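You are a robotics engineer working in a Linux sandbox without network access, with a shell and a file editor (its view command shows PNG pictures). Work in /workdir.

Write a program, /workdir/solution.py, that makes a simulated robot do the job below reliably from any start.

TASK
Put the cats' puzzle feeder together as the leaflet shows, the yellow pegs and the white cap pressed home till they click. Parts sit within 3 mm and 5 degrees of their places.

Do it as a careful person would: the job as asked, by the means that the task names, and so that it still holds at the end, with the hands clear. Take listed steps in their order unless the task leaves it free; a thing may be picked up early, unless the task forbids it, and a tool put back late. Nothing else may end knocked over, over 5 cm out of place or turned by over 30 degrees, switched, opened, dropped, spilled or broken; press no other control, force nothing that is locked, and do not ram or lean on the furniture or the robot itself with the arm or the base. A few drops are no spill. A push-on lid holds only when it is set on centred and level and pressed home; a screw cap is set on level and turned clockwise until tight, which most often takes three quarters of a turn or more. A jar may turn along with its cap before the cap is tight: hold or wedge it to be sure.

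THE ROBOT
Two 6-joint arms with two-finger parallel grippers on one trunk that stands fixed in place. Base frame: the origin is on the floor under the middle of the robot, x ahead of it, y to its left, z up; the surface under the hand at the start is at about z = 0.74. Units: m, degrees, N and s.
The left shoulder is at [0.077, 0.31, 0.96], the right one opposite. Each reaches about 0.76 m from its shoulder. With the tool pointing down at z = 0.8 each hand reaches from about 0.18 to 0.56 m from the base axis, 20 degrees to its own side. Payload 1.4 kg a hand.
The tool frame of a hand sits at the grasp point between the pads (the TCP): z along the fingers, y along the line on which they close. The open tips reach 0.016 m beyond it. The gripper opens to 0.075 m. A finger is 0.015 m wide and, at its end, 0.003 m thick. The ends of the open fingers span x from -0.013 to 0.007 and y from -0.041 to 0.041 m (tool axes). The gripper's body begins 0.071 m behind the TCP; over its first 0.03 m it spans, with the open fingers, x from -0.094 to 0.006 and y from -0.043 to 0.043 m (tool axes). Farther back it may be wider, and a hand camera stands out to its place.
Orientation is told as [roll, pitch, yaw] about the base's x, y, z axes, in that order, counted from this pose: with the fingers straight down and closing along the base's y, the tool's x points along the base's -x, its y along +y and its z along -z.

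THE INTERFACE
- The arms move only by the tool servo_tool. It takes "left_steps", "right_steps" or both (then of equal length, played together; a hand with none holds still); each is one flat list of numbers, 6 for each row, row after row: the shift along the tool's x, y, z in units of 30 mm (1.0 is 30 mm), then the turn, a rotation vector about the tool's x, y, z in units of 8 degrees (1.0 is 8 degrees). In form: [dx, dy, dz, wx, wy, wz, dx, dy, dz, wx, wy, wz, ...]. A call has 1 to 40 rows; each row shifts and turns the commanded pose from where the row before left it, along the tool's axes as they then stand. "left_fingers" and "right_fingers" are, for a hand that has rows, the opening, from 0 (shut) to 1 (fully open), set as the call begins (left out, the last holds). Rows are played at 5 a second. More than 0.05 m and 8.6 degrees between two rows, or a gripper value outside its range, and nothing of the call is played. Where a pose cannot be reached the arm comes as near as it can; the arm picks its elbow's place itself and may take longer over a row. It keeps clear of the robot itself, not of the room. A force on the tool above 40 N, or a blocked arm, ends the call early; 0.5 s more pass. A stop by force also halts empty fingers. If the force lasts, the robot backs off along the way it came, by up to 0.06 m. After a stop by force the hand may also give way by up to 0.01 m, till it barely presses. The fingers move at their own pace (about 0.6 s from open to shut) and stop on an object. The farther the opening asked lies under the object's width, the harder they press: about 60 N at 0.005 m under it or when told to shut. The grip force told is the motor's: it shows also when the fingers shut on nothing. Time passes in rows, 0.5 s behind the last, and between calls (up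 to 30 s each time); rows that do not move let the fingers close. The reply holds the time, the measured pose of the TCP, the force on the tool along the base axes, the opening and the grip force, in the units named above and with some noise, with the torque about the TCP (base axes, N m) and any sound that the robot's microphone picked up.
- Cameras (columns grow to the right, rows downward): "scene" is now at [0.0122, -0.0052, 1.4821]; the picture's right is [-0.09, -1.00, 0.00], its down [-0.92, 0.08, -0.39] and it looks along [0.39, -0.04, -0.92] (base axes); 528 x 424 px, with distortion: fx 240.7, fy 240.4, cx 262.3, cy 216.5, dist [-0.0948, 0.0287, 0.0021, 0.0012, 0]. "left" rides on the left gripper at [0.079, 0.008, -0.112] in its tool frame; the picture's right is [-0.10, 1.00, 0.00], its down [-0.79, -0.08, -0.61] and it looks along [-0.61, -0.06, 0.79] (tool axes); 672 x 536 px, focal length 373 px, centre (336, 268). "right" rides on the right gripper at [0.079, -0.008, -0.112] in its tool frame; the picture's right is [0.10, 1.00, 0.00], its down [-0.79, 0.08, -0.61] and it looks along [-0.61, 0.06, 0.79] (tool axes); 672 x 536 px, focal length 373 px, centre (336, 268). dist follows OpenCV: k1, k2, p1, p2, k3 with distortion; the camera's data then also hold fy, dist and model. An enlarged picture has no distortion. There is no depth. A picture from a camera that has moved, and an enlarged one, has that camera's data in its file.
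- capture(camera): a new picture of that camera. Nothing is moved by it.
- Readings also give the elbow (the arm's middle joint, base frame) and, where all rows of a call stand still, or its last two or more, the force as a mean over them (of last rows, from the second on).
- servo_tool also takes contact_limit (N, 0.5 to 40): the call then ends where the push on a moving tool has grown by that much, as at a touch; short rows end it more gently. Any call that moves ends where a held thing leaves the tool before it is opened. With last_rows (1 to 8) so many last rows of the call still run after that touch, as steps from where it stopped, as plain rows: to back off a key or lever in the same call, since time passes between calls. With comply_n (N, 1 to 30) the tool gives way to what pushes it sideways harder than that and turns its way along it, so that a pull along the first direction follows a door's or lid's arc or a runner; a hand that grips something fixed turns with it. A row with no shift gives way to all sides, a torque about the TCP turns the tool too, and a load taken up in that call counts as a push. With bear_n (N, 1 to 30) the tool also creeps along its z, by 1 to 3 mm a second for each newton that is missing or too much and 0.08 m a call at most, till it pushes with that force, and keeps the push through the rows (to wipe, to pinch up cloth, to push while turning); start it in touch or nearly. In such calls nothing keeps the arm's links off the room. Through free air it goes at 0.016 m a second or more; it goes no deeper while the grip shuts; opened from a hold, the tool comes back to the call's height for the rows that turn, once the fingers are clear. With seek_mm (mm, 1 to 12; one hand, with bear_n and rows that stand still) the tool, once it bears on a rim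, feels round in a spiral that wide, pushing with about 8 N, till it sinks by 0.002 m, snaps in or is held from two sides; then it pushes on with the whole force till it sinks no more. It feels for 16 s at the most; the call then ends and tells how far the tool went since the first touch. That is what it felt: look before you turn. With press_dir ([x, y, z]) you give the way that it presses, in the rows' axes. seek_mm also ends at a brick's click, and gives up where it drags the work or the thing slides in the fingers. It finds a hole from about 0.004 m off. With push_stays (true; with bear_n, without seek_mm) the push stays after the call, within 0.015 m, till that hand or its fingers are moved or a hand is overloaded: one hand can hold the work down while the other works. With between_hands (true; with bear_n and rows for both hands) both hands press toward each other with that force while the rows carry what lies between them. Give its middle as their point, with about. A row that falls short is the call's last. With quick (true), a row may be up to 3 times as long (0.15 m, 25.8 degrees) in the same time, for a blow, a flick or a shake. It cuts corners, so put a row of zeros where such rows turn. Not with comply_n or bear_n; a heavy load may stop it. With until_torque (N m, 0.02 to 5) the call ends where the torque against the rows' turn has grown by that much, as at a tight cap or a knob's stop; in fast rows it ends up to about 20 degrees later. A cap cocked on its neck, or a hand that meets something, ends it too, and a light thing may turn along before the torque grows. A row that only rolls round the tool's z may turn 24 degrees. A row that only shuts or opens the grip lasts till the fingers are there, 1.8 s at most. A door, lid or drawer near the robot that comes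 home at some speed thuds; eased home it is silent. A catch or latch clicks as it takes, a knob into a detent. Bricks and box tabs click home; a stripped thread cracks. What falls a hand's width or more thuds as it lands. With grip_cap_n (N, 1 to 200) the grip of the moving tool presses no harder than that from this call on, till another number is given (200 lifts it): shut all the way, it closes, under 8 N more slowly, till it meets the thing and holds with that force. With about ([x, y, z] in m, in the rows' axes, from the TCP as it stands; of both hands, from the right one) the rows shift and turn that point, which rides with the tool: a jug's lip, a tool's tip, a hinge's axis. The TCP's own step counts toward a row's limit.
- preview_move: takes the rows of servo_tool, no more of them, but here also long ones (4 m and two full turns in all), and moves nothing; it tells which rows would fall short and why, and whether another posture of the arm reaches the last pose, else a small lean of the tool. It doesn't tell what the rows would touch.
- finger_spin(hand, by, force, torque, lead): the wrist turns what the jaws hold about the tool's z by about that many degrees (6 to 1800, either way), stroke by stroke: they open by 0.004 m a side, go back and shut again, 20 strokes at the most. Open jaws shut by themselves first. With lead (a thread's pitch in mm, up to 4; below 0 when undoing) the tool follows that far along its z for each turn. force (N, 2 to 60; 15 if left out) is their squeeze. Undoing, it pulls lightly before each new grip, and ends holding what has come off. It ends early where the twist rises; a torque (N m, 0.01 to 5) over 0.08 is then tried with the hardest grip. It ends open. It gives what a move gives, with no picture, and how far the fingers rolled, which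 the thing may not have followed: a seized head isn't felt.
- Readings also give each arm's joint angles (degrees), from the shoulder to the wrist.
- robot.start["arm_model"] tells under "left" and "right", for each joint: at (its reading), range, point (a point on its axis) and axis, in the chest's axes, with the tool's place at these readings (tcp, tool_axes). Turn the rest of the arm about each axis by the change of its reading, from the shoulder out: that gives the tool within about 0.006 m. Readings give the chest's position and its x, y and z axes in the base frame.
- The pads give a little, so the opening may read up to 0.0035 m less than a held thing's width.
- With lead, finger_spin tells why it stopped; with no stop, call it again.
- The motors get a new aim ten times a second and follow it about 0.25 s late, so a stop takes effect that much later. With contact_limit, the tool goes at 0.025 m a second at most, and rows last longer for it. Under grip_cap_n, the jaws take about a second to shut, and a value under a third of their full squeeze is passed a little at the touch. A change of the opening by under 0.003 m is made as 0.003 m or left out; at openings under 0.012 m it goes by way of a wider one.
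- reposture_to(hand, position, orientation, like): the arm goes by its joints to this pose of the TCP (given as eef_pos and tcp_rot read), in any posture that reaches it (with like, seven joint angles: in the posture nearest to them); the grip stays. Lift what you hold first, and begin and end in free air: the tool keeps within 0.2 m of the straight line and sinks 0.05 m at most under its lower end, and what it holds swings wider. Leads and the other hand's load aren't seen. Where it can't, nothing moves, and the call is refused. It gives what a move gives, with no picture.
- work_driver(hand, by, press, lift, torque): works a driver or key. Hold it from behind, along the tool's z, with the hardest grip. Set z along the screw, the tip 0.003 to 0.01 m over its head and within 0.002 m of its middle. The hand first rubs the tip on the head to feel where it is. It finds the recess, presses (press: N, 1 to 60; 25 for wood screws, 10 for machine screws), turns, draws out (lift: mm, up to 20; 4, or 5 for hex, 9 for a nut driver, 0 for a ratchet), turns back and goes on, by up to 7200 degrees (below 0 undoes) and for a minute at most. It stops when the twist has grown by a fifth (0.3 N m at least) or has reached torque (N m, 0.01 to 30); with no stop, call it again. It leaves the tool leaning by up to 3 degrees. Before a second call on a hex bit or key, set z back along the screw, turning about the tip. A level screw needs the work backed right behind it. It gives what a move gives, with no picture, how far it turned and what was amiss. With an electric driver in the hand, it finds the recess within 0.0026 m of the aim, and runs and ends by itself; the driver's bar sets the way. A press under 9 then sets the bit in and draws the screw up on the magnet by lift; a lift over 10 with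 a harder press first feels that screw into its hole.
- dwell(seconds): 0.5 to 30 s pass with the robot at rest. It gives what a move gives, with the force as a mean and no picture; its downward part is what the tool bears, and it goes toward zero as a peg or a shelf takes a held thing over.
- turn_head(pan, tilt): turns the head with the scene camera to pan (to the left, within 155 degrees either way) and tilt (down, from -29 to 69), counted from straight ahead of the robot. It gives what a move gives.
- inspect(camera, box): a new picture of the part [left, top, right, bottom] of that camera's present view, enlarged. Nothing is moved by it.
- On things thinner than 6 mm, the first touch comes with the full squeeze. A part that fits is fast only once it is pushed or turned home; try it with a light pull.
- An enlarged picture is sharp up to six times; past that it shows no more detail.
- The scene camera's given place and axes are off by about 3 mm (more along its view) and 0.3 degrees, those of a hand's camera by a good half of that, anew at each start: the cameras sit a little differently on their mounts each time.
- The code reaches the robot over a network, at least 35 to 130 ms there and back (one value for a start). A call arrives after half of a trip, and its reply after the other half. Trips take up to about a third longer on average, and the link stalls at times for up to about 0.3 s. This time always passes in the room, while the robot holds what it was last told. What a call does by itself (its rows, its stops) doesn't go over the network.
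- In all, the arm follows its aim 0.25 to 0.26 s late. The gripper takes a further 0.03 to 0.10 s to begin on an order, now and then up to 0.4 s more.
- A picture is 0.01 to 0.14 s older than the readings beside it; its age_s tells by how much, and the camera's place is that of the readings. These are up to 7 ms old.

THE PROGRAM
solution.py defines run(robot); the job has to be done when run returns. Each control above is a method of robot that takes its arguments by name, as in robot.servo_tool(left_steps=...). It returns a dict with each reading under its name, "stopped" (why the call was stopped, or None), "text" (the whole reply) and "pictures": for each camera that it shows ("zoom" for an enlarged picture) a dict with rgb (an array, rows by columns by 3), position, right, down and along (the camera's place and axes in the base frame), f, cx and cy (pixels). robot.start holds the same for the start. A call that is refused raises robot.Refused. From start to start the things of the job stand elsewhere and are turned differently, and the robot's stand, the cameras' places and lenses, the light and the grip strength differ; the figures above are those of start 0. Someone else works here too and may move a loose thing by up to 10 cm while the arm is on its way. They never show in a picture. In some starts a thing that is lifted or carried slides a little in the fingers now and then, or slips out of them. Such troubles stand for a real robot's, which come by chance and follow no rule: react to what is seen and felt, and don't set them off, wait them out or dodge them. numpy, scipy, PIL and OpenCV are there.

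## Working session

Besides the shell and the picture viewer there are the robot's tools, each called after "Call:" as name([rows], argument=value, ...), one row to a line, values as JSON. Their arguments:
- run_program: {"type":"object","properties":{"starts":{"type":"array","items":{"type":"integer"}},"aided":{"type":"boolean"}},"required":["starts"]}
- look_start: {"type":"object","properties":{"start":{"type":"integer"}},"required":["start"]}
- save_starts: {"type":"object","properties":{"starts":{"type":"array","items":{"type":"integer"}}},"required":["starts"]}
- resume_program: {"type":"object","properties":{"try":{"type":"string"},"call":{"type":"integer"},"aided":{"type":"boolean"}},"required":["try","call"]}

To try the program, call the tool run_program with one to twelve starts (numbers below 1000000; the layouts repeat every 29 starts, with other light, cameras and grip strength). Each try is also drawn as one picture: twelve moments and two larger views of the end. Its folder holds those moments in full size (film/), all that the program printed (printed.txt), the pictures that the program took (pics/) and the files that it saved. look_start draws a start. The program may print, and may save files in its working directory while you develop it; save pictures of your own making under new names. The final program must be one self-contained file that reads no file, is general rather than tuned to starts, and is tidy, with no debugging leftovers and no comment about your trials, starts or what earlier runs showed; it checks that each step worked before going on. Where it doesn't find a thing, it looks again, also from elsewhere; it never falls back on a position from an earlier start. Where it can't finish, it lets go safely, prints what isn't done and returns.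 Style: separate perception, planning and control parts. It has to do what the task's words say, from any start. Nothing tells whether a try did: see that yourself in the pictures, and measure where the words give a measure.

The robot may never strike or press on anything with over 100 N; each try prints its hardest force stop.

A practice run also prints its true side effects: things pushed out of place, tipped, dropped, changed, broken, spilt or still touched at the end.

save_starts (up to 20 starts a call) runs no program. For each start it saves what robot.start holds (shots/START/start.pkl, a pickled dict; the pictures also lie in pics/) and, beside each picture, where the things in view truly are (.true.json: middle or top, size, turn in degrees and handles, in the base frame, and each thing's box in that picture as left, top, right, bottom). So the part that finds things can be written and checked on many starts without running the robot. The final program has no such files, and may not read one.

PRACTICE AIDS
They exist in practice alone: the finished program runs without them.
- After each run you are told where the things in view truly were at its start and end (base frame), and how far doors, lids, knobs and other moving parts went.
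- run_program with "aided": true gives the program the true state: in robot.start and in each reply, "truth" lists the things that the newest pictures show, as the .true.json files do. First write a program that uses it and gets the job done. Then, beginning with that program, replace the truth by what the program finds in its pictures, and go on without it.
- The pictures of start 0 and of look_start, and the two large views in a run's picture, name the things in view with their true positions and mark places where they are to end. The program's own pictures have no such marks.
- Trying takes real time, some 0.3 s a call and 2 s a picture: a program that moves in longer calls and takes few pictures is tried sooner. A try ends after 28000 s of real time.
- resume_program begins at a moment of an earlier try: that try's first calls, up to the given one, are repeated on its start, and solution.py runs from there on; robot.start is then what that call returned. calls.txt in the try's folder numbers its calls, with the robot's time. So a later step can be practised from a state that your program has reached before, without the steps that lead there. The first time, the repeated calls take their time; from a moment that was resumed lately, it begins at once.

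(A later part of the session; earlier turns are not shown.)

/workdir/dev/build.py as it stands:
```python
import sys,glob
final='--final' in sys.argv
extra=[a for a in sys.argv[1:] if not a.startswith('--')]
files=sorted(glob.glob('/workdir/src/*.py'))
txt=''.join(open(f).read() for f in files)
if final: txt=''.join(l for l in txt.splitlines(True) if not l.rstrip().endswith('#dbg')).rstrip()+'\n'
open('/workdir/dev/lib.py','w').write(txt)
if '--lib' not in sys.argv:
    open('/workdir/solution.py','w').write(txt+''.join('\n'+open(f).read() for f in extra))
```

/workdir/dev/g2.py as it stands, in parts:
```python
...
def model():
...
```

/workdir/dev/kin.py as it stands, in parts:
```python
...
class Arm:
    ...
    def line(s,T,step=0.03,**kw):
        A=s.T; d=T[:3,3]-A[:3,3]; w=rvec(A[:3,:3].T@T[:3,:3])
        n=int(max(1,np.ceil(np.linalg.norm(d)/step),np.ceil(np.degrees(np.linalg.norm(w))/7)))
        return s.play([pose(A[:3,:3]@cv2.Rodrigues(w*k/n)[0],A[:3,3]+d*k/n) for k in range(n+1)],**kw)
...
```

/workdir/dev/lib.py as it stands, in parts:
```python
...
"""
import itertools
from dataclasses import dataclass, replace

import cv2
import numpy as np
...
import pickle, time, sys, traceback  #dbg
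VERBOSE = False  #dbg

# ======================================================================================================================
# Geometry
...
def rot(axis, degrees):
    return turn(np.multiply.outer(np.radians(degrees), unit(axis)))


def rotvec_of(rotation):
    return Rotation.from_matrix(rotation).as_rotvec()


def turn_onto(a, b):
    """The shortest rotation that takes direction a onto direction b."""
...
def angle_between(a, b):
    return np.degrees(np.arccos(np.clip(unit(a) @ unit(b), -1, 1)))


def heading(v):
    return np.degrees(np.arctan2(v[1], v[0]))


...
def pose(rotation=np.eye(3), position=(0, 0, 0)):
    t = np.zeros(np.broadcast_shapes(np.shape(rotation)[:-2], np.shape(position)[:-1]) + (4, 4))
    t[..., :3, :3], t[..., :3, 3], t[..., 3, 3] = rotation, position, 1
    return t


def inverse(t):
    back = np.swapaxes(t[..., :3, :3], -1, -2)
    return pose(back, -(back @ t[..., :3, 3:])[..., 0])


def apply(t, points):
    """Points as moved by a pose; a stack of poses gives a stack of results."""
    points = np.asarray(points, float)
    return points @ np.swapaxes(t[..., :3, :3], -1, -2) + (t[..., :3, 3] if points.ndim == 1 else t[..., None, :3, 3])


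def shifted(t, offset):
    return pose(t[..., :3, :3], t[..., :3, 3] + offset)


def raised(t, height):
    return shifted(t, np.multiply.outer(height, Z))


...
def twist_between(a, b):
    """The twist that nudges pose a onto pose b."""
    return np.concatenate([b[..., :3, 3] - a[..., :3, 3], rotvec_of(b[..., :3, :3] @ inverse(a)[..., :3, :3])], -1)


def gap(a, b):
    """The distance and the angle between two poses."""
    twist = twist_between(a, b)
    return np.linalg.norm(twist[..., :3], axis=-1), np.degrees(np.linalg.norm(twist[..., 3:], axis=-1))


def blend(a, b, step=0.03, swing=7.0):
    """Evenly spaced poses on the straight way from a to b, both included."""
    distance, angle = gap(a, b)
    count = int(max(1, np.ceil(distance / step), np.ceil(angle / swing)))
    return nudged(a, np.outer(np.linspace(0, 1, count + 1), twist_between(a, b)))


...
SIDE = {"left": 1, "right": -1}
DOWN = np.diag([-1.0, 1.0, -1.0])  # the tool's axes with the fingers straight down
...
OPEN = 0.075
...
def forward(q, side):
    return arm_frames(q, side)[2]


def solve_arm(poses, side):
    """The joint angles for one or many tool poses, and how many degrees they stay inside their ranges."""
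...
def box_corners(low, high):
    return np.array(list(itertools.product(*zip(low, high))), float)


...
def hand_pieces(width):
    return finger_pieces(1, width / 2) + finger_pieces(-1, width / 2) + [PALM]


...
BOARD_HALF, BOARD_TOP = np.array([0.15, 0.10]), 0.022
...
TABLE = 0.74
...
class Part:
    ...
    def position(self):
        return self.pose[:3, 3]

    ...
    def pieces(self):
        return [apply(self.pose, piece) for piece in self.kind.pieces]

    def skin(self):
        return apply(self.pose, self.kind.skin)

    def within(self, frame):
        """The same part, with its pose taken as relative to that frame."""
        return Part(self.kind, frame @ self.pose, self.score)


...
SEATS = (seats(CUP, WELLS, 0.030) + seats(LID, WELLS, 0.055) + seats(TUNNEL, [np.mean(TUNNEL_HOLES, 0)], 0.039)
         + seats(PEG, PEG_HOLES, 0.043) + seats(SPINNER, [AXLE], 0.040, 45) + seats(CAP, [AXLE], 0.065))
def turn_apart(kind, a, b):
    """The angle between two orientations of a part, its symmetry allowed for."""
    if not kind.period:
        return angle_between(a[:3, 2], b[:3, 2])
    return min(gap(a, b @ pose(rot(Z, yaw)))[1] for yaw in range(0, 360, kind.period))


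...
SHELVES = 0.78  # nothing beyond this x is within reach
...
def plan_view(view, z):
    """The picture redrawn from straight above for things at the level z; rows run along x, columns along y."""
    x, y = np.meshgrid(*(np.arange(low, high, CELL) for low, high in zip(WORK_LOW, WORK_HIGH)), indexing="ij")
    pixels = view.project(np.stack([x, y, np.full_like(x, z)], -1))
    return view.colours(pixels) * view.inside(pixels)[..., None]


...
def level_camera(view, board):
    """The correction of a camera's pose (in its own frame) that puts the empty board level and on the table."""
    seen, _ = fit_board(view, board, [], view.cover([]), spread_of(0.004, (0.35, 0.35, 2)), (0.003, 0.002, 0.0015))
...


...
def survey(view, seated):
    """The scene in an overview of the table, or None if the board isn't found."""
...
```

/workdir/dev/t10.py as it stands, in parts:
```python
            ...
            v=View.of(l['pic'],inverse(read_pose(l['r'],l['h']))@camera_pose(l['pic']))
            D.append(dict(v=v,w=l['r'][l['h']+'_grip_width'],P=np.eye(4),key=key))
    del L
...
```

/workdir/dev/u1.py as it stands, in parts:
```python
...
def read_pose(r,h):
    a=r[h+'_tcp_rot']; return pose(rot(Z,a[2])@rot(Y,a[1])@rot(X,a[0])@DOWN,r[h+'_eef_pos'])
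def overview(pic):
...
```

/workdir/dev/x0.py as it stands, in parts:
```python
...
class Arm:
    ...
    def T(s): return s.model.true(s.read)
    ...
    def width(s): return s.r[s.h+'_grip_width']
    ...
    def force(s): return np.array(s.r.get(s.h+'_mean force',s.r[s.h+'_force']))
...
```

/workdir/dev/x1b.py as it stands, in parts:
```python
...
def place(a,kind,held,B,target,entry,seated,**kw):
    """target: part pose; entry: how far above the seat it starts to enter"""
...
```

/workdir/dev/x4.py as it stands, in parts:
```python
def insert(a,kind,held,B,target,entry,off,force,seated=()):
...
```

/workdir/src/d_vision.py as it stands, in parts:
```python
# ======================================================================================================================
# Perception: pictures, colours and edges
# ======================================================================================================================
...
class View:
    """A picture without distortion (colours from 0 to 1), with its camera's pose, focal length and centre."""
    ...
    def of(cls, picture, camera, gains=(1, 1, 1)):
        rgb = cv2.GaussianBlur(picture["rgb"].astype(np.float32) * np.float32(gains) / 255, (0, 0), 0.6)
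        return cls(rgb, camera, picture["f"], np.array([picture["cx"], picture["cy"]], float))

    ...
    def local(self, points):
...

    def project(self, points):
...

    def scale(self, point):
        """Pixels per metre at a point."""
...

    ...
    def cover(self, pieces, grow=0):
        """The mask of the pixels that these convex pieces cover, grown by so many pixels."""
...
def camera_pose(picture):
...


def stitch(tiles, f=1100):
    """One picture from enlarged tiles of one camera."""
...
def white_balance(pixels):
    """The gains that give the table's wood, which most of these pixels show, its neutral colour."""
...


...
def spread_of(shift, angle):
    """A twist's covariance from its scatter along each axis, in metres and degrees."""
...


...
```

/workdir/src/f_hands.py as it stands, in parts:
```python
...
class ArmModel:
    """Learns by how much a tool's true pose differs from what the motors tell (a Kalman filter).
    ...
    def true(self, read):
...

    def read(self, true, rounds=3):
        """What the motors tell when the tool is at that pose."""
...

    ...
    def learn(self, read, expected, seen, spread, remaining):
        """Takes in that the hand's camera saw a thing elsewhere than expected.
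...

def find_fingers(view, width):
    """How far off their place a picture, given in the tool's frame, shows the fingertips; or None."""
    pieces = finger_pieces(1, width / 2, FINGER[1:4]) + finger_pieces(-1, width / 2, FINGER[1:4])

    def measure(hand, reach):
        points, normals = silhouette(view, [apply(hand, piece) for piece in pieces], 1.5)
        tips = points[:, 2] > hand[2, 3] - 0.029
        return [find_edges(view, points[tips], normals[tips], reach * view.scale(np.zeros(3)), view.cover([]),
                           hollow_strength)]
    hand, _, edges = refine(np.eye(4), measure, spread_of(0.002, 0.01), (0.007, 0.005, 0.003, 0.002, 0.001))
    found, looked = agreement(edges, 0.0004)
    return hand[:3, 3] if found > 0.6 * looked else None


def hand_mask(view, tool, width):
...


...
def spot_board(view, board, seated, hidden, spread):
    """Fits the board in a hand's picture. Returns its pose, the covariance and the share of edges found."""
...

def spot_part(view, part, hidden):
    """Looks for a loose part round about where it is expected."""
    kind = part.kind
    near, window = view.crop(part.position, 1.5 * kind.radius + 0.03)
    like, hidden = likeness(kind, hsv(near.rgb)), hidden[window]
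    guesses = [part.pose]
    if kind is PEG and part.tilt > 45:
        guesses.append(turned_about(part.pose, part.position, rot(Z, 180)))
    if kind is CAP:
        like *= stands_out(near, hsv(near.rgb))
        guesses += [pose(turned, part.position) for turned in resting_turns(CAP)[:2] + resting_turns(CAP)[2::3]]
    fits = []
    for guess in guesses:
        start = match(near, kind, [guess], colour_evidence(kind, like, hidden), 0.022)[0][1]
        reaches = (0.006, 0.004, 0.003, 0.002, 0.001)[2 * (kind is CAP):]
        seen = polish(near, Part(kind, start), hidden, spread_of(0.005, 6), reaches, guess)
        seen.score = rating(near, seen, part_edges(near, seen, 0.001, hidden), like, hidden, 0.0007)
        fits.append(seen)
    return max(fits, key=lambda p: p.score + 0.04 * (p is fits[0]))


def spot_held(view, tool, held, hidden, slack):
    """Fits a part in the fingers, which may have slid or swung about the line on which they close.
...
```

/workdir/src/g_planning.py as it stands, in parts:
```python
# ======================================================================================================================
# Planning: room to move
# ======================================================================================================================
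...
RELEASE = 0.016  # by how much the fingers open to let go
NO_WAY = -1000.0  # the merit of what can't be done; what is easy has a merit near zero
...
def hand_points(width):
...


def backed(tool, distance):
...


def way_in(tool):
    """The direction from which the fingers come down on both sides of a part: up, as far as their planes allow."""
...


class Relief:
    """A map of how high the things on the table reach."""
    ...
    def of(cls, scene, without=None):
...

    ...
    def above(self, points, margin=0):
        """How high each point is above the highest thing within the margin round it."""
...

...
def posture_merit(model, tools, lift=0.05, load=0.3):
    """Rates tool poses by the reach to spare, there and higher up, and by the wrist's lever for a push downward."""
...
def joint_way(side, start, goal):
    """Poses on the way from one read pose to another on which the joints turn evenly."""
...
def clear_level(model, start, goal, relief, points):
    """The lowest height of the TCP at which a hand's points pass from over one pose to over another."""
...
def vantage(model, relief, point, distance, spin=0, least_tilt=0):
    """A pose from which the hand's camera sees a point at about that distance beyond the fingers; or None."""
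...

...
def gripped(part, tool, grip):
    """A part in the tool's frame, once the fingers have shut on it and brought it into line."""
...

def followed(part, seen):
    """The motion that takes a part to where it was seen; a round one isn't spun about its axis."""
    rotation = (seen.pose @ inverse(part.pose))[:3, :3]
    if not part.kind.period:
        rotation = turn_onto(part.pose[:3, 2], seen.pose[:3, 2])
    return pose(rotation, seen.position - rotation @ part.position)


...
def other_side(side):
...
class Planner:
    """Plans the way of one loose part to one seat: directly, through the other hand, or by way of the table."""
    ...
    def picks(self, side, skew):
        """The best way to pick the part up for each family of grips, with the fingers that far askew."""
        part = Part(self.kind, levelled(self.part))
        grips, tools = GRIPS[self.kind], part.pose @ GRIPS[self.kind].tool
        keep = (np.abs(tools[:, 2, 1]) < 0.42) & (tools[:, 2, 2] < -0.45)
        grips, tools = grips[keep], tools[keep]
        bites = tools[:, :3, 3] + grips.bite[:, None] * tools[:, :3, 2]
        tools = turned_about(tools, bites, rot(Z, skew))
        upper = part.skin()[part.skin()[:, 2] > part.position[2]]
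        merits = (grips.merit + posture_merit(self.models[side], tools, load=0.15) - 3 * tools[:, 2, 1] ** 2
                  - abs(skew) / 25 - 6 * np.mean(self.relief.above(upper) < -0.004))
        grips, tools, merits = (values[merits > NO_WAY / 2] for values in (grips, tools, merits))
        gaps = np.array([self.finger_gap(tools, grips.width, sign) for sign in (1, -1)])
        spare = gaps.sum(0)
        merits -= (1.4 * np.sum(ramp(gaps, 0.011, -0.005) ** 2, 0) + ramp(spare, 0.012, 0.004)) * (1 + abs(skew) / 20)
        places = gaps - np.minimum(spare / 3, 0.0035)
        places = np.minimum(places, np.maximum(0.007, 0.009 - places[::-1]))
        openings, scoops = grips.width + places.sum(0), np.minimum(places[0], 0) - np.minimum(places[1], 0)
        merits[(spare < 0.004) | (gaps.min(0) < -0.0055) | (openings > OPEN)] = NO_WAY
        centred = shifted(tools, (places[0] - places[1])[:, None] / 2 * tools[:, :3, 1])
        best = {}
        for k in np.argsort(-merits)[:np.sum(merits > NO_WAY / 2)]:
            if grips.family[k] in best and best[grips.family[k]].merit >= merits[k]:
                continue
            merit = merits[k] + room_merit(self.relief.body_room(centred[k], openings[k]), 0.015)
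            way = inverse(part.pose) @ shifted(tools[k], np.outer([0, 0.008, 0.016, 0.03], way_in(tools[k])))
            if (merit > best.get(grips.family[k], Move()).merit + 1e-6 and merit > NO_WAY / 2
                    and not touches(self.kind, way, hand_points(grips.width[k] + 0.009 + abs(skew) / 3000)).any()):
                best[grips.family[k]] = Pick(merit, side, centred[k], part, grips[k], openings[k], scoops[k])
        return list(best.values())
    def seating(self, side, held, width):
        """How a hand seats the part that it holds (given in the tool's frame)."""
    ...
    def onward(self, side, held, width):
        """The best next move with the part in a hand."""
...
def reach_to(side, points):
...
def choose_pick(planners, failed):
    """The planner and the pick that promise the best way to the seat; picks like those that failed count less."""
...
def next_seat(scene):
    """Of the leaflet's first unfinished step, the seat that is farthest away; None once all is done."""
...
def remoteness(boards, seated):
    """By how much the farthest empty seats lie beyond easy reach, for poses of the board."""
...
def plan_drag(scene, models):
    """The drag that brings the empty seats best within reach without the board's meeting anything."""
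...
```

```bash
cd /workdir && python3 - <<'E'
p='/workdir/src/d_vision.py'; s=open(p).read()
s=s.replace('np.array([picture["cx"], picture["cy"]], float))','np.array([picture["cx"], picture["cy"]]) - 0.5)')
open(p,'w').write(s)
p='/workdir/src/g_planning.py'; s=open(p).read()
s=s.replace('''        merits = (grips.merit + posture_merit(self.models[side], tools, load=0.15) - 3 * tools[:, 2, 1] ** 2
                  - abs(skew) / 25 - 6 * np.mean(self.relief.above(upper) < -0.004))
        grips, tools, merits = (values[merits > NO_WAY / 2] for values in (grips, tools, merits))
''','''        keep = posture_merit(self.models[side], tools) > NO_WAY / 2
        grips, tools = grips[keep], tools[keep]
        merits = grips.merit - 3 * tools[:, 2, 1] ** 2 - abs(skew) / 25 - 6 * np.mean(self.relief.above(upper) < -0.004)
''')
s=s.replace('''        best = {}
''','''        merits += posture_merit(self.models[side], centred, load=0.15)
        best = {}
''')
s=s.replace('''# ======================================================================================================================
# Planning: how a part gets''','''def landing_miss(foot, entry, eye):
    """How far beside its entry a part's foot stands, going by the line of sight on which it was seen."""
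    return (foot + (foot - eye) * (entry[2] - foot[2]) / (foot[2] - eye[2])) - entry


# ======================================================================================================================
# Planning: how a part gets''')
s=s.replace('''def followed(part, seen):
    """The motion that takes a part to where it was seen; a round one isn't spun about its axis."""
    rotation = (seen.pose @ inverse(part.pose))[:3, :3]
    if not part.kind.period:
        rotation = turn_onto(part.pose[:3, 2], seen.pose[:3, 2])
    return pose(rotation, seen.position - rotation @ part.position)
''','''def motion_onto(part, other):
    """The motion that takes a part to another's place with the least turn that its symmetry allows."""
    rotation = turn_onto(part.pose[:3, 2], other.pose[:3, 2])
    if part.kind.period:
        turns = other.pose[:3, :3] @ rot(Z, range(0, 360, part.kind.period)) @ part.pose[:3, :3].T
        rotation = max(turns, key=np.trace)
    return pose(rotation, other.position - rotation @ part.position)
''')
open(p,'w').write(s)
p='/workdir/src/f_hands.py'; s=open(p).read()
s=s.replace('''def spot_part(view, part, hidden):
    """Looks for a loose part round about where it is expected."""''','''def spot_part(view, part, hidden, spread):
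    """Looks for a part round about where it is expected."""''')
s=s.replace("hidden, spread_of(0.005, 6), reaches, guess)","hidden, spread, reaches, guess)")
open(p,'w').write(s)
E
cat > src/h_control.py <<'E'
# ======================================================================================================================
# Control: the head and the arms
# ======================================================================================================================

class Setback(Exception):
    """A step didn't work."""


class Head:
    """The scene camera."""
    TILT = 57
    FIELD = box_corners((0.19, -0.66, TABLE), (SHELVES, 0.66, TABLE + 0.06))

    def __init__(self, robot):
        self.robot, self.pan, self.tiles, self.correction = robot, None, [], np.eye(4)

    def turn_to(self, pan):
        """Turns the head, and lays out the tiles that cover the table in its picture."""
        self.robot.turn_head(pan=pan, tilt=self.TILT)
        picture = self.robot.capture(camera="scene")["pictures"]["scene"]
        lens = np.array([[picture["f"], 0, picture["cx"]], [0, picture.get("fy", picture["f"]), picture["cy"]], Z])
        pixels = cv2.projectPoints(apply(inverse(camera_pose(picture)), self.FIELD), np.zeros(3), np.zeros(3), lens,
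                                   np.array(picture.get("dist", np.zeros(5))))[0][:, 0]
        size = np.array(picture["rgb"].shape[1::-1])
        low, step = np.maximum(pixels.min(0), 2), (np.minimum(pixels.max(0), size - 2) - np.maximum(pixels.min(0), 2)) / (4, 2)
        self.tiles = [np.int32([*(low + step * cell - 2), *(low + step * cell + step + 2)]).tolist()
                      for cell in itertools.product(range(4), range(2))]
        self.pan = pan

    def overview(self, pan=0):
        if pan != self.pan:
            self.turn_to(pan)
        picture = stitch([self.robot.inspect(camera="scene", box=box)["pictures"]["zoom"] for box in self.tiles])
        camera = camera_pose(picture) @ self.correction
        wood = plan_view(View.of(picture, camera), TABLE)[25:140, 50:-50]
        return View.of(picture, camera, white_balance(wood.reshape(-1, 3)))


class Arm:
    """One arm. It is moved by the true poses of its tool, and looks through its hand's camera."""

    def __init__(self, robot, side):
        self.robot, self.side, self.model = robot, side, ArmModel(side)
        self.take_in(robot.start)
        picture = robot.start["pictures"][side]
        self.given_mount = self.mount = inverse(self.read) @ camera_pose(picture)
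        self.lens, self.gains = View.of(picture, self.mount), np.ones(3)
        self.held = None  # the part in the fingers, in the tool's frame

    def take_in(self, reply):
        roll, pitch, yaw = reply[self.side + "_tcp_rot"]
        self.read = pose(rot(Z, yaw) @ rot(Y, pitch) @ rot(X, roll) @ DOWN, reply[self.side + "_eef_pos"])
        self.width = reply[self.side + "_grip_width"]

    @property
    def tool(self):
        return self.model.true(self.read)

    @property
    def eye(self):
        return (self.tool @ self.mount)[:3, 3]

    @property
    def load(self):
        """The held part, in the base frame."""
        return self.held.within(self.tool)

    def play(self, poses, width=None, **options):
        """Moves the tool by the steps between read poses. Returns the robot's reply."""
        steps = inverse(poses[:-1]) @ poses[1:]
        rows = np.c_[steps[:, :3, 3] / 0.03, np.degrees(rotvec_of(steps[:, :3, :3])) / 8]
        if width is not None:
            options[self.side + "_fingers"] = float(np.clip(width / OPEN, 0, 1))
        for first in range(0, len(rows), 40):
            reply = self.robot.servo_tool(**{self.side + "_steps": rows[first:first + 40].ravel().tolist()}, **options)
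            self.take_in(reply)
            if reply["stopped"]:
                raise Setback(f"the {self.side} arm was stopped: {reply['stopped']}")
        if self.held and self.width < 0.0015:
            raise Setback(f"the {self.held.kind.name} slipped out")
        return reply

    def stay(self, rows, width=None, **options):
        return self.play(np.array([self.read] * (rows + 1)), width, **options)

    def go(self, goal, step=0.02, width=None):
        """Moves in a straight line."""
        self.play(blend(self.read, self.model.read(goal), step), width)

    def shift(self, offset, step=0.01):
        self.go(shifted(self.tool, offset), step)

    def close_in(self, offset):
        """A step down that makes up for most of a small error aside; all of it would overshoot."""
        self.shift(offset * (0.7, 0.7, 1), 0.007)

    def swing(self, goal, width=None):
        self.play(joint_way(self.side, self.read, self.model.read(goal)), width)

    def travel(self, goal, relief, width=None):
        """Goes up as far as needed, across, and down to the goal."""
        points = hand_points(max(self.width, width or 0))[::2]
        if self.held:
            points = np.vstack([points, self.held.skin()[::5]])
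        level = clear_level(self.model, self.tool, goal, relief, points)
        if level > self.tool[2, 3] + 0.004:
            self.shift((level - self.tool[2, 3]) * Z, 0.03)
        self.swing(raised(goal, max(level - goal[2, 3], 0)), width)
        if level > goal[2, 3] + 0.004:
            self.go(goal, 0.03)

    @property
    def parking(self):
        """The pose beside the table in which the arm is out of the way and out of the head's view."""
        return self.model.true(forward(np.array([70 * SIDE[self.side], 0, 95, 75, 0, 0]), self.side))

    def grip(self, width):
        """Shuts the fingers on something of about that width."""
        self.stay(3, 0.0)
        if not -0.0045 < self.width - width < 0.004 or self.width < 0.0015:
            raise Setback(f"the {self.side} fingers shut to {self.width:.4f} m instead of {width:.4f} m")

    def let_go(self):
        self.held = None
        self.stay(2, self.width + RELEASE)

    def press(self, force, rows):
        """Bears straight down with that force. Tells whether something clicked."""
        return "snap" in self.stay(rows, bear_n=force, press_dir=(-self.tool[2, :3]).tolist())["text"]

    def look(self, point=None, radius=0.0):
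        """A picture, enlarged round a point if one is given, and the pixels in it that the hand hides."""
        if point is None:
            picture = self.robot.capture(camera=self.side)["pictures"][self.side]
        else:
            point = apply(inverse(self.tool), point)
            half = np.clip(radius * self.lens.scale(point), 50, 260) * np.array([1.25, 1])
            middle = np.clip(self.lens.project(point), half, self.lens.size - half)
            box = np.int32([*(middle - half), *(middle + half)]).tolist()
            picture = self.robot.inspect(camera=self.side, box=box)["pictures"]["zoom"]
        self.read = camera_pose(picture) @ inverse(self.given_mount)
        view = View.of(picture, self.tool @ self.mount, self.gains)
        return view, hand_mask(view, self.tool, self.width + 0.0015 * bool(self.held))

    def calibrate_camera(self):
        """Finds the camera's colour cast and its true place on the hand, by looking at the fingers over the table."""
        for y in (0.27, 0.33, 0.21):
            self.swing(pose(rot(Z, 20 * SIDE[self.side]) @ rot(Y, -5) @ DOWN, (0.22, y * SIDE[self.side], 0.93)), OPEN)
            view, _ = self.look()
            gains = white_balance(view.rgb[:200, 150:520].reshape(-1, 3))
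            self.gains = self.gains * gains
            offset = find_fingers(replace(view, rgb=view.rgb * np.float32(gains), camera=self.mount), self.width)
            if offset is not None:
                self.mount = shifted(self.mount, -offset)
                return

    def find_board(self, scene, board, slack):
        """Looks at the board near where it is expected, and learns from it how far off the arm is.

        slack scales how far the board itself may be from there. Returns the board's pose.
        """
        view, hidden = self.look()
        parts = [p for p in scene.loose if view.local(p.position)[2] > 0.05] + ([self.load] if self.held else [])
        hidden |= view.cover([piece for part in parts for piece in part.pieces()], 5)
        tool, origin = self.tool, board[:3, 3]
        spread = self.model.spread(self.read, origin) + spread_of((0.002 * slack, 0.002 * slack, 0.0004), (0.1, 0.1, 0.5 * slack))
        seen, remaining, share = spot_board(view, board, scene.seated, hidden, spread)
        surprise = twist_between(board, seen)
        if share < 0.45:
            raise Setback(f"the {self.side} hand doesn't see the board where it was")
        if surprise @ np.linalg.solve(spread, surprise) < 40:
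            self.model.learn(self.read, board, seen, spread, remaining)
        return self.tool @ inverse(tool) @ seen

    def find_part(self, part, spread):
        """Looks for a part near where it is expected."""
        view, hidden = self.look(part.position, part.kind.radius + 0.03)
        seen = spot_part(view, part, hidden, spread)
        if seen.score < 0.5:
            raise Setback(f"the {self.side} hand doesn't see the {part.kind.name} where it was")
        return seen

    def check_part(self, part, spread, cover=()):
        """Measures a part that has just been seen or placed; cover is what else hides it."""
        view, hidden = self.look(part.position, part.kind.radius + 0.012)
        return polish(view, part, hidden | view.cover(cover, 12), spread, (0.005, 0.003, 0.002, 0.001, 0.0006))

    def check_held(self, slack):
        """Measures how the held part sits in the fingers."""
        view, hidden = self.look(self.load.position, self.held.kind.radius + 0.012)
        self.held = spot_held(view, self.tool, self.held, hidden, slack)


# ======================================================================================================================
# Control: the steps of the job
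# ======================================================================================================================

LOOKING_HEIGHT = 0.045  # from how far above its grip a hand first looks at a thing


def pick_up(arm, pick, relief):
    """Takes a loose part. If it lies otherwise than planned for, returns its pose and leaves it."""
    part = pick.part
    arm.travel(raised(pick.tool, LOOKING_HEIGHT), relief, pick.opening)
    seen = arm.find_part(part, spread_of((0.008, 0.008, 0.003), 6))
    if np.linalg.norm(seen.position - part.position) > 0.018:
        return pose(seen.pose[:3, :3], (*seen.position[:2], part.position[2]))
    if turn_apart(part.kind, seen.pose, part.pose) > 14:
        return pose(seen.pose[:3, :3], part.position)
    goal = motion_onto(part, seen) @ pick.tool
    up, aside = way_in(goal), -pick.scoop * goal[:3, 1]
    arm.go(shifted(goal, 0.024 * up + aside))
    closer = arm.check_part(seen, spread_of((0.003, 0.003, 0.002), 2))
    if closer.score < 0.35:
        raise Setback(f"the {part.kind.name} has moved")
    goal = shifted(goal, closer.position - seen.position)
    arm.close_in(goal[:3, 3] + 0.010 * up + aside - arm.tool[:3, 3])
    arm.shift(goal[:3, 3] - 0.001 * up - arm.tool[:3, 3], 0.005)
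    arm.grip(pick.grip.width)
    arm.held = gripped(closer, arm.tool, pick.grip)
    arm.shift(0.045 * Z, 0.012)
    arm.check_held(1.5)
    return None


def put_down(arm, move, relief):
    arm.travel(raised(move.tool, 0.03), relief)
    arm.go(raised(move.tool, 0.002), 0.01)
    arm.press(2, 3)
    arm.let_go()
    arm.shift(0.05 * way_in(arm.tool), 0.012)


def hand_over(giver, taker, move, relief):
    """Passes the held part on. Each hand comes in from its own side."""
    taking = move.taking
    waiting = backed(move.tool @ taking.tool, 0.045)
    giver.travel(shifted(move.tool, 0.07 * SIDE[giver.side] * Y), relief)
    taker.travel(shifted(waiting, 0.06 * SIDE[taker.side] * Y), relief, taking.opening)
    giver.go(move.tool)
    giver.check_held(1)
    taker.go(backed(giver.load.pose @ taking.grip.tool, 0.05))
    offered = giver.load
    seen = taker.find_part(offered, spread_of(0.007, 3))
    goal = motion_onto(offered, seen) @ offered.pose @ taking.grip.tool
    taker.go(backed(goal, 0.024))
    fingers = [apply(motion_onto(offered, seen) @ giver.tool, piece) for piece in hand_pieces(giver.width)]
    closer = taker.check_part(seen, spread_of(0.003, 2), fingers)
    goal = shifted(goal, closer.position - seen.position)
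    for distance in (0.008, 0):
        taker.go(backed(goal, distance), 0.008)
    held = gripped(closer, taker.tool, taking.grip)
    taker.grip(taking.grip.width)
    taker.held = held
    giver.let_go()
    giver.go(backed(giver.tool, 0.05), 0.015)
    giver.shift(0.08 * SIDE[giver.side] * Y, 0.03)
    giver.travel(giver.parking, relief)
    taker.check_held(1.5)


class Insertion:
    """Brings a held part to its seat: it lands it, sees whether it is over its opening, and only then presses."""
    ATTEMPTS = 8

    def __init__(self, arm, planner, seat):
        self.arm, self.planner, self.scene, self.seat, self.kind = arm, planner, planner.scene, seat, seat.kind
        self.board, self.bias = self.scene.board, np.zeros(3)

    @property
    def goal(self):
        return self.seat.within(self.board)

    def measure(self, slack):
        self.arm.check_held(slack)
        self.board = self.arm.find_board(self.scene, self.board, slack)
        if gap(self.board, self.scene.board)[0] > 0.02:
            raise Setback("the board has moved")

    def hover(self):
        """Brings the part high over its seat. Tells whether it still sits in the fingers as it did."""
        arm, before = self.arm, self.arm.held
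        move = self.planner.seating(arm.side, arm.held, arm.width)
        if not move:
            raise Setback(f"the {self.kind.name} can't be seated as it is held")
        arm.travel(raised(move.tool, self.kind.depth + 0.048), self.planner.relief)
        self.measure(1)
        return turn_apart(self.kind, before.pose, arm.held.pose) < 10

    def land(self):
        """Comes down in one steady descent, till the part touches or is in."""
        arm = self.arm
        arm.go(shifted(motion_onto(arm.load, self.goal) @ arm.tool, (self.kind.depth + 0.017) * Z + self.bias), 0.015)
        self.measure(0.5)
        for height in (0.007, -0.002):
            arm.close_in(self.goal.entry + self.bias + height * Z - arm.load.foot)
        arm.press(4, 3 if self.kind.clicks else 5)
        self.measure(0.5)

    def press_home(self):
        """Tells whether the part went all the way."""
        if self.kind.clicks:
            return self.arm.press(30, 8)
        self.arm.press(8, 4 + int(self.kind.depth / 0.003))
        self.measure(0.5)
        return self.arm.load.foot[2] - self.goal.foot[2] < max(0.0035, self.kind.depth - 0.014)

    def carry_out(self):
        arm = self.arm
        for _ in range(self.ATTEMPTS):
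            if not self.hover():
                continue
            self.land()
            foot, entry = arm.load.foot, self.goal.entry
            miss = landing_miss(foot, entry, arm.eye)
            log('landed', self.kind.name, 'foot-entry', foot - entry, 'miss', miss, 'tilt', angle_between(arm.load.pose[:3, 2], self.board[:3, 2]))  #dbg
            promising = foot[2] < entry[2] - 0.003 or min(np.linalg.norm([miss[:2], (foot - entry)[:2]], axis=1)) < self.kind.capture + 0.0005
            if promising and self.press_home():
                return self.finish()
            self.bias -= 0.6 * miss * min(1, 0.003 / np.linalg.norm(miss))
            arm.shift((0.04 + entry[2] - arm.load.foot[2]) * Z, 0.015)
        raise Setback(f"the {self.kind.name} doesn't go in")

    def finish(self):
        """Lets go, and checks that the part sits in its place."""
        arm = self.arm
        arm.let_go()
        arm.shift(0.045 * Z, 0.012)
        self.scene.seated.append(self.seat)
        self.board = arm.find_board(self.scene, self.board, 1)
        seen = arm.check_part(self.goal, spread_of(0.003, 3))
        log('finish', self.kind.name, seen.position - self.goal.position, turn_apart(self.kind, seen.pose, self.goal.pose), seen.score)  #dbg
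        if not self.kind.clicks and (seen.score < 0.4 or np.linalg.norm(seen.position - self.goal.position) > 0.005):
            self.scene.seated.remove(self.seat)
            raise Setback(f"the {self.kind.name} doesn't sit right")


def drag_board(arm, drag, scene):
    relief = Relief.of(scene)
    arm.travel(raised(drag.tool, 0.055), relief, drag.width + RELEASE)
    board = arm.find_board(scene, scene.board, 1)
    if gap(board, scene.board)[0] > 0.02:
        raise Setback("the board has moved")
    goal = board @ inverse(scene.board) @ drag.tool
    arm.go(raised(goal, 0.02))
    for height in (0.009, 0):
        arm.close_in((raised(goal, height) - arm.tool)[:3, 3])
    arm.grip(drag.width)
    arm.play(arm.model.read(drag.motions @ arm.tool))
    arm.let_go()
    arm.shift(0.05 * Z, 0.012)
    scene.board = drag.motions[-1] @ scene.board


# ======================================================================================================================
# Control: the job
# ======================================================================================================================

class Job:
    """Looks at the table, does the next thing that is due, and looks again."""
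    TRIES = 9  # for each seat
    DRAGS = 4

    def __init__(self, robot):
        self.robot, self.head = robot, Head(robot)
        self.arms = {side: Arm(robot, side) for side in SIDE}
        self.models = {side: arm.model for side, arm in self.arms.items()}
        self.scene, self.drags, self.failed_picks = None, 0, []

    @property
    def seated(self):
        return self.scene.seated if self.scene else []

    def prepare(self):
        """Gets the arms out of the view, and calibrates the cameras and the arms on the board."""
        for arm in self.arms.values():
            arm.calibrate_camera()
            arm.swing(arm.parking)
        for pan in (0, 15, -15):
            view = self.head.overview(pan)
            board = find_board(view, [], view.cover([]))
            if board is not None:
                self.head.correction = level_camera(view, board)
                break
        self.look_round()
        relief = Relief.of(self.scene)
        for arm in self.arms.values():
            for spin, tilt in ((0, 10), (-50, 5), (50, 5), (0, 35)):
                tool = vantage(arm.model, relief, apply(self.scene.board, BOARD_TOP * Z), 0.15, spin, tilt)
                if tool is not None:
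                    arm.travel(tool, relief)
                    with suppress(Setback):
                        arm.find_board(self.scene, self.scene.board, 0.2)
            arm.travel(arm.parking, relief)

    def look_round(self):
        for pan in (0, 15, -15):
            scene = survey(self.head.overview(pan), self.seated)
            if scene:
                self.scene = scene
                return
        raise Setback("the board isn't to be seen")

    def advance(self, seat):
        """Draws the board near if that is due; else takes a part to the seat, or to where that is easier from."""
        if self.drags < self.DRAGS and remoteness(self.scene.board, self.seated) > 0.025:
            drag = plan_drag(self.scene, self.models)
            if drag and remoteness(drag.motions[-1] @ self.scene.board, self.seated) < remoteness(self.scene.board, self.seated) - 0.02:
                self.drags += 1
                return drag_board(self.arms[drag.side], drag, self.scene)
        planner, arm = self.fetch(seat)
        self.scene.loose.remove(planner.part)
        move = planner.onward(arm.side, arm.held, arm.width)
        if isinstance(move, Handover) and move:
            giver, arm = arm, self.arms[move.taking.side]
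            hand_over(giver, arm, move, planner.relief)
            move = planner.seating(arm.side, arm.held, arm.width)
        if not move:
            raise Setback(f"there is no way on with the {seat.kind.name}")
        if isinstance(move, PutDown):
            return put_down(arm, move, planner.relief)
        return Insertion(arm, planner, seat).carry_out()

    def fetch(self, seat):
        """Picks up the part that has the best way to the seat. Returns its planner and the arm."""
        for _ in range(3):
            planners = [Planner(self.scene, part, seat, self.models) for part in self.scene.loose if part.kind is seat.kind]
            if not planners:
                raise Setback(f"no {seat.kind.name} is to be seen")
            planner, pick = choose_pick(planners, self.failed_picks)
            if not pick:
                raise Setback(f"no {seat.kind.name} can be reached")
            self.park(other_side(pick.side))
            self.failed_picks.append(pick.tool)
            otherwise = pick_up(self.arms[pick.side], pick, Relief.of(self.scene))
            self.failed_picks.pop()
            if otherwise is None:
                return planner, self.arms[pick.side]
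            planner.part.pose = otherwise
        raise Setback(f"it isn't clear how the {seat.kind.name} lies")

    def park(self, side):
        arm = self.arms[side]
        if gap(arm.tool, arm.parking)[0] > 0.05:
            arm.travel(arm.parking, Relief.of(self.scene))

    def recover(self, seat):
        """After a setback, sets down whatever the hands hold and gets them clear."""
        for arm in sorted(self.arms.values(), key=lambda a: a.held is not None):
            with suppress(Setback, self.robot.Refused):
                if arm.held and arm.width > 0.0015:
                    arm.shift(0.05 * Z)
                    planner = Planner(self.scene, arm.load, seat, self.models)
                    move = planner.put_down(arm.side, arm.held, arm.width)
                    if move:
                        put_down(arm, move, planner.relief)
            with suppress(Setback, self.robot.Refused):
                if gap(arm.tool, arm.parking)[0] > 0.05:
                    arm.let_go()
                    arm.shift(0.04 * way_in(arm.tool))
                    self.park(arm.side)

    def carry_out(self):
        self.prepare()
        tries = Counter()
        while (seat := next_seat(self.scene)) and tries[seat] < self.TRIES:
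            tries[seat] += 1
            try:
                self.advance(seat)
                for side in SIDE:
                    self.park(side)
            except (Setback, self.robot.Refused) as trouble:
                print("Setback:", trouble)
                self.recover(seat)
            self.look_round()


def run(robot):
    job = Job(robot)
    try:
        job.carry_out()
    except (Setback, robot.Refused) as trouble:
        print("Stopped:", trouble)
    missing = Counter(seat.kind.name for seat in SEATS if seat not in job.seated)
    print("Not seated: " + ", ".join(f"{count} x {name}" for name, count in missing.items()) if missing else
          "The feeder is put together.")
E
python3 - <<'E'
p='/workdir/src/a_geometry.py'; s=open(p).read()
s=s.replace("import itertools\n","import itertools\nfrom collections import Counter\nfrom contextlib import suppress\n")
s=s.replace("VERBOSE = False  #dbg\n","VERBOSE = False  #dbg\ndef log(*a): pass  #dbg\n")
open(p,'w').write(s)
E
cat > dev/dbg.py <<'E'

# ---- development only: logging wrappers
_F=open('log.txt','w'); _N=[0]; _T0=time.time(); _CALL=[0]; _SIM=[0]
def _fmt(x):
    if isinstance(x,np.ndarray): return '['+' '.join(f'{v*1000:.1f}' for v in x.ravel())+']'
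    if isinstance(x,(float,np.floating)): return f'{x:.2f}'
    return str(x)
def log(*a): _F.write(f'{_CALL[0]} '+' '.join(_fmt(x) for x in a)+'\n'); _F.flush()
def _tw(a,b):
    t=twist_between(a,b); return '['+' '.join(f'{v*1000:.1f}' for v in t[:3])+' | '+' '.join(f'{v*57.3:.1f}' for v in t[3:])+']'
def _save(tag,view,**kw):
    _N[0]+=1; name=f'L{_CALL[0]:04d}_{tag}'
    jpg=cv2.imencode('.jpg',np.uint8(np.clip(view.rgb*170,0,255)),[1,95,cv2.IMWRITE_JPEG_SAMPLING_FACTOR,cv2.IMWRITE_JPEG_SAMPLING_FACTOR_444])[1]
    def pk(v):
        if isinstance(v,Part): return ('part',v.kind.name,v.pose,v.score)
        if isinstance(v,np.ndarray) and v.dtype==bool: return ('mask',cv2.imencode('.png',np.uint8(v))[1])
        return v
    pickle.dump(dict(jpg=jpg,camera=view.camera,f=view.f,centre=view.centre,**{k:pk(v) for k,v in kw.items()}),open(name+'.pkl','wb'))
def _wrap(name,after):
    f=globals()[name]
    def g(*a,**k):
        r=f(*a,**k); after(r,*a,**k); return r
    globals()[name]=g
def _a(r,view,board,seated,hidden,spread):
    _save('board',view,board=board,seated=[SEATS.index(s) for s in seated],hidden=hidden,spread=spread,seen=r[0]); log('  board',_tw(board,r[0]),'share',r[2])
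_wrap('spot_board',_a)
def _a(r,view,part,hidden,spread): _save('part',view,part=part,hidden=hidden,spread=spread,seen=r); log('  part',part.kind.name,r.position-part.position,'turn',turn_apart(part.kind,part.pose,r.pose),'score',r.score)
_wrap('spot_part',_a)
def _a(r,view,tool,held,hidden,slack): _save('held',view,tool=tool,held=held,hidden=hidden,slack=slack,seen=r.within(tool)); log('  held',held.kind.name,_tw(held.pose,r.pose),'score',r.score)
_wrap('spot_held',_a)
def _a(r,view,width): _save('fingers',view,width=width); log('  fingers',r)
_wrap('find_fingers',_a)
def _a(r,view,seated):
    _save('survey',view,seated=[SEATS.index(s) for s in seated],scene=r and (r.board,[(p.kind.name,p.pose) for p in r.loose],r.trays,r.walls,r.table))
    log('SURVEY',f'real {time.time()-_T0:.0f} cpu {time.process_time():.0f} sim {_SIM[0]:.0f}',*(['none'] if r is None else [r.board[:2,3],heading(r.board[:3,0]),'seated',len(r.seated),'loose',len(r.loose),'trays',len(r.trays)]))
_wrap('survey',_a)
def _desc(side,T):
    q,m=solve_arm(T,side); return f"{side} r{reach_to(side,T[:3,3]):.2f} tilt{angle_between(T[:3,2],-Z):.0f} spin{q[5]:.0f} lean{q[4]:.0f} m{m:.0f}"
def _a(r,*a):
    p=r[1]
    if p: log('PICK',p.part.kind.name,p.part.position,'t',p.part.tilt,'merit',p.merit,_desc(p.side,p.tool),p.grip.family,f'w{p.grip.width*1000:.0f}+{(p.opening-p.grip.width)*1000:.0f} scoop{p.scoop*1000:.0f}')
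_wrap('choose_pick',_a)
def _a(r,*a):
    if r: log('DRAG',_desc(r.side,r.tool),r.width*1000,(r.motions[-1]@a[0].board)[:2,3],heading((r.motions[-1]@a[0].board)[:3,0]))
_wrap('plan_drag',_a)
def _method(cls,name,after):
    f=getattr(cls,name)
    def g(*a,**k):
        r=f(*a,**k); after(r,*a,**k); return r
    setattr(cls,name,g)
def _a(r,*a):
    if r: log('ONWARD',type(r).__name__,r.merit,_desc(r.side,r.tool),*([_desc(r.taking.side,r.tool@r.taking.tool)] if isinstance(r,Handover) else [r.tool[:3,3]]))
_method(Planner,'onward',_a)
def _check(s,part,spread,cover=()):
    global polish
    old=polish
    def g(view,part,hidden,spread,reaches):
        r=old(view,part,hidden,spread,reaches); _save('check',view,part=part,hidden=hidden,spread=spread,seen=r); log('  check',part.kind.name,r.position-part.position,'turn',turn_apart(part.kind,part.pose,r.pose),'score',r.score); return r
    polish=g
    try: return _oldcheck(s,part,spread,cover)
    finally: polish=old
_oldcheck=Arm.check_part; Arm.check_part=_check
_method(Arm,'go',lambda r,s,goal,*a,**k: log('    go',s.side[0],_tw(goal,s.tool),'w',s.width*1000) if len(a) and a[0]<.0081 or gap(goal,s.tool)[0]>.012 else None)
_method(Arm,'grip',lambda r,s,w: log('  grip',s.width*1000))
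_method(Arm,'press',lambda r,s,f,n: log('  press',f,n,r,'z',s.tool[2,3]*1000-740))
class _Robot:
    def __init__(s,r): s.r=r; s.start=r.start; s.Refused=r.Refused
    def __getattr__(s,n):
        def g(**k):
            r=getattr(s.r,n)(**k); _CALL[0]+=1; _SIM[0]=r.get('time',_SIM[0])
            if n=='servo_tool':
                extra=[l[:160] for l in r['text'].split('\n') if l and not l.startswith(('left_','right_','chest','head','time')) and 'joints allow' not in l]
                if extra or r['stopped']: log('    !',extra,r['stopped'])
            return r
        return g
_method(Setback,'__init__',lambda r,s,*a: log('SETBACK',*a))
_run=run
def run(robot):
    try: _run(_Robot(robot))
    except Exception: traceback.print_exc(file=sys.stdout); log(traceback.format_exc())
    log('END',f'real {time.time()-_T0:.0f} cpu {time.process_time():.0f} sim {_SIM[0]:.0f}')
E
python3 dev/build.py dev/dbg.py && cd /tmp && python3 -c "
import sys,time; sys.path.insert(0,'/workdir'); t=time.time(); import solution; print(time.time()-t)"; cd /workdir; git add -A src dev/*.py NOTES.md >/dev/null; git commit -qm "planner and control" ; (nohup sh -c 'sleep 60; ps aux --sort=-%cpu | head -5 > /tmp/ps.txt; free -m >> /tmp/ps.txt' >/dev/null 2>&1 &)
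```

```text
1.3307745456695557bash: git: command not found
bash: git: command not found
```

Call:
run_program(starts=[3], aided=true)

```text
start 3: the program ran to its end; ended at 737 s after 630 calls; force stops 0; side effects: none; picture: runs/013_start3/film.png
truly, at the start (base frame, m): puzzle board middle [0.434, 0.001, 0.773], turned -66.0 degrees; treat cup middle [0.457, 0.268, 0.764], turned -33.0 degrees; cup lid middle [0.349, 0.322, 0.754], turned 110.0 degrees; treat cup middle [0.53, 0.285, 0.764], turned -90.0 degrees; cup lid middle [0.501, 0.362, 0.76], turned 71.0 degrees; treat cup middle [0.613, 0.285, 0.764], turned -90.0 degrees; cup lid middle [0.6, 0.411, 0.759], turned 24.0 degrees; paw tunnel middle [0.614, -0.417, 0.773], turned -82.0 degrees; paddle spinner middle [0.485, -0.405, 0.76], turned -172.0 degrees; puzzle peg middle [0.388, -0.25, 0.747], turned -156.0 degrees; puzzle peg middle [0.5, -0.283, 0.777], turned 0.0 degrees; puzzle peg middle [0.558, -0.392, 0.753], turned 153.0 degrees; puzzle peg middle [0.579, -0.308, 0.753], turned 80.0 degrees; axle cap middle [0.283, -0.367, 0.749], turned 23.0 degrees; cup board middle [0.53, 0.325, 0.743], turned -90.0 degrees; spinner board middle [0.53, -0.335, 0.75], turned -90.0 degrees
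truly, at the end (base frame, m): puzzle board middle [0.406, 0.01, 0.773], turned -48.0 degrees; treat cup middle [0.508, -0.019, 0.77], turned -67.0 degrees; cup lid middle [0.509, -0.02, 0.795], turned 72.0 degrees; treat cup middle [0.447, 0.047, 0.77], turned -118.0 degrees; cup lid middle [0.448, 0.046, 0.795], turned 6.0 degrees; treat cup middle [0.385, 0.112, 0.77], turned -146.0 degrees; cup lid middle [0.385, 0.111, 0.795], turned -75.0 degrees; paw tunnel middle [0.321, -0.484, 0.767], turned -120.0 degrees; paddle spinner middle [0.484, -0.405, 0.76], turned -172.0 degrees; puzzle peg middle [0.388, -0.25, 0.747], turned -156.0 degrees; puzzle peg middle [0.5, -0.283, 0.777], turned 0.0 degrees; puzzle peg middle [0.558, -0.392, 0.754], turned 154.0 degrees; puzzle peg middle [0.578, -0.307, 0.754], turned 80.0 degrees; axle cap middle [0.283, -0.367, 0.749], turned 23.0 degrees
Setback: the left hand doesn't see the board where it was
Setback: the lid has moved
Setback: the left hand doesn't see the board where it was
Setback: the right hand doesn't see the board where it was
Setback: the right hand doesn't see the board where it was
Setback: the right hand doesn't see the board where it was
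Setback: the right hand doesn't see the board where it was
Setback: the right hand doesn't see the board where it was
Setback: the right hand doesn't see the board where it was
Setback: the right hand doesn't see the board where it was
Setback: the right hand doesn't see the board where it was
Setback: the right hand doesn't see the board where it was
Not seated: 1 x tunnel, 4 x peg, 1 x spinner, 1 x cap
```

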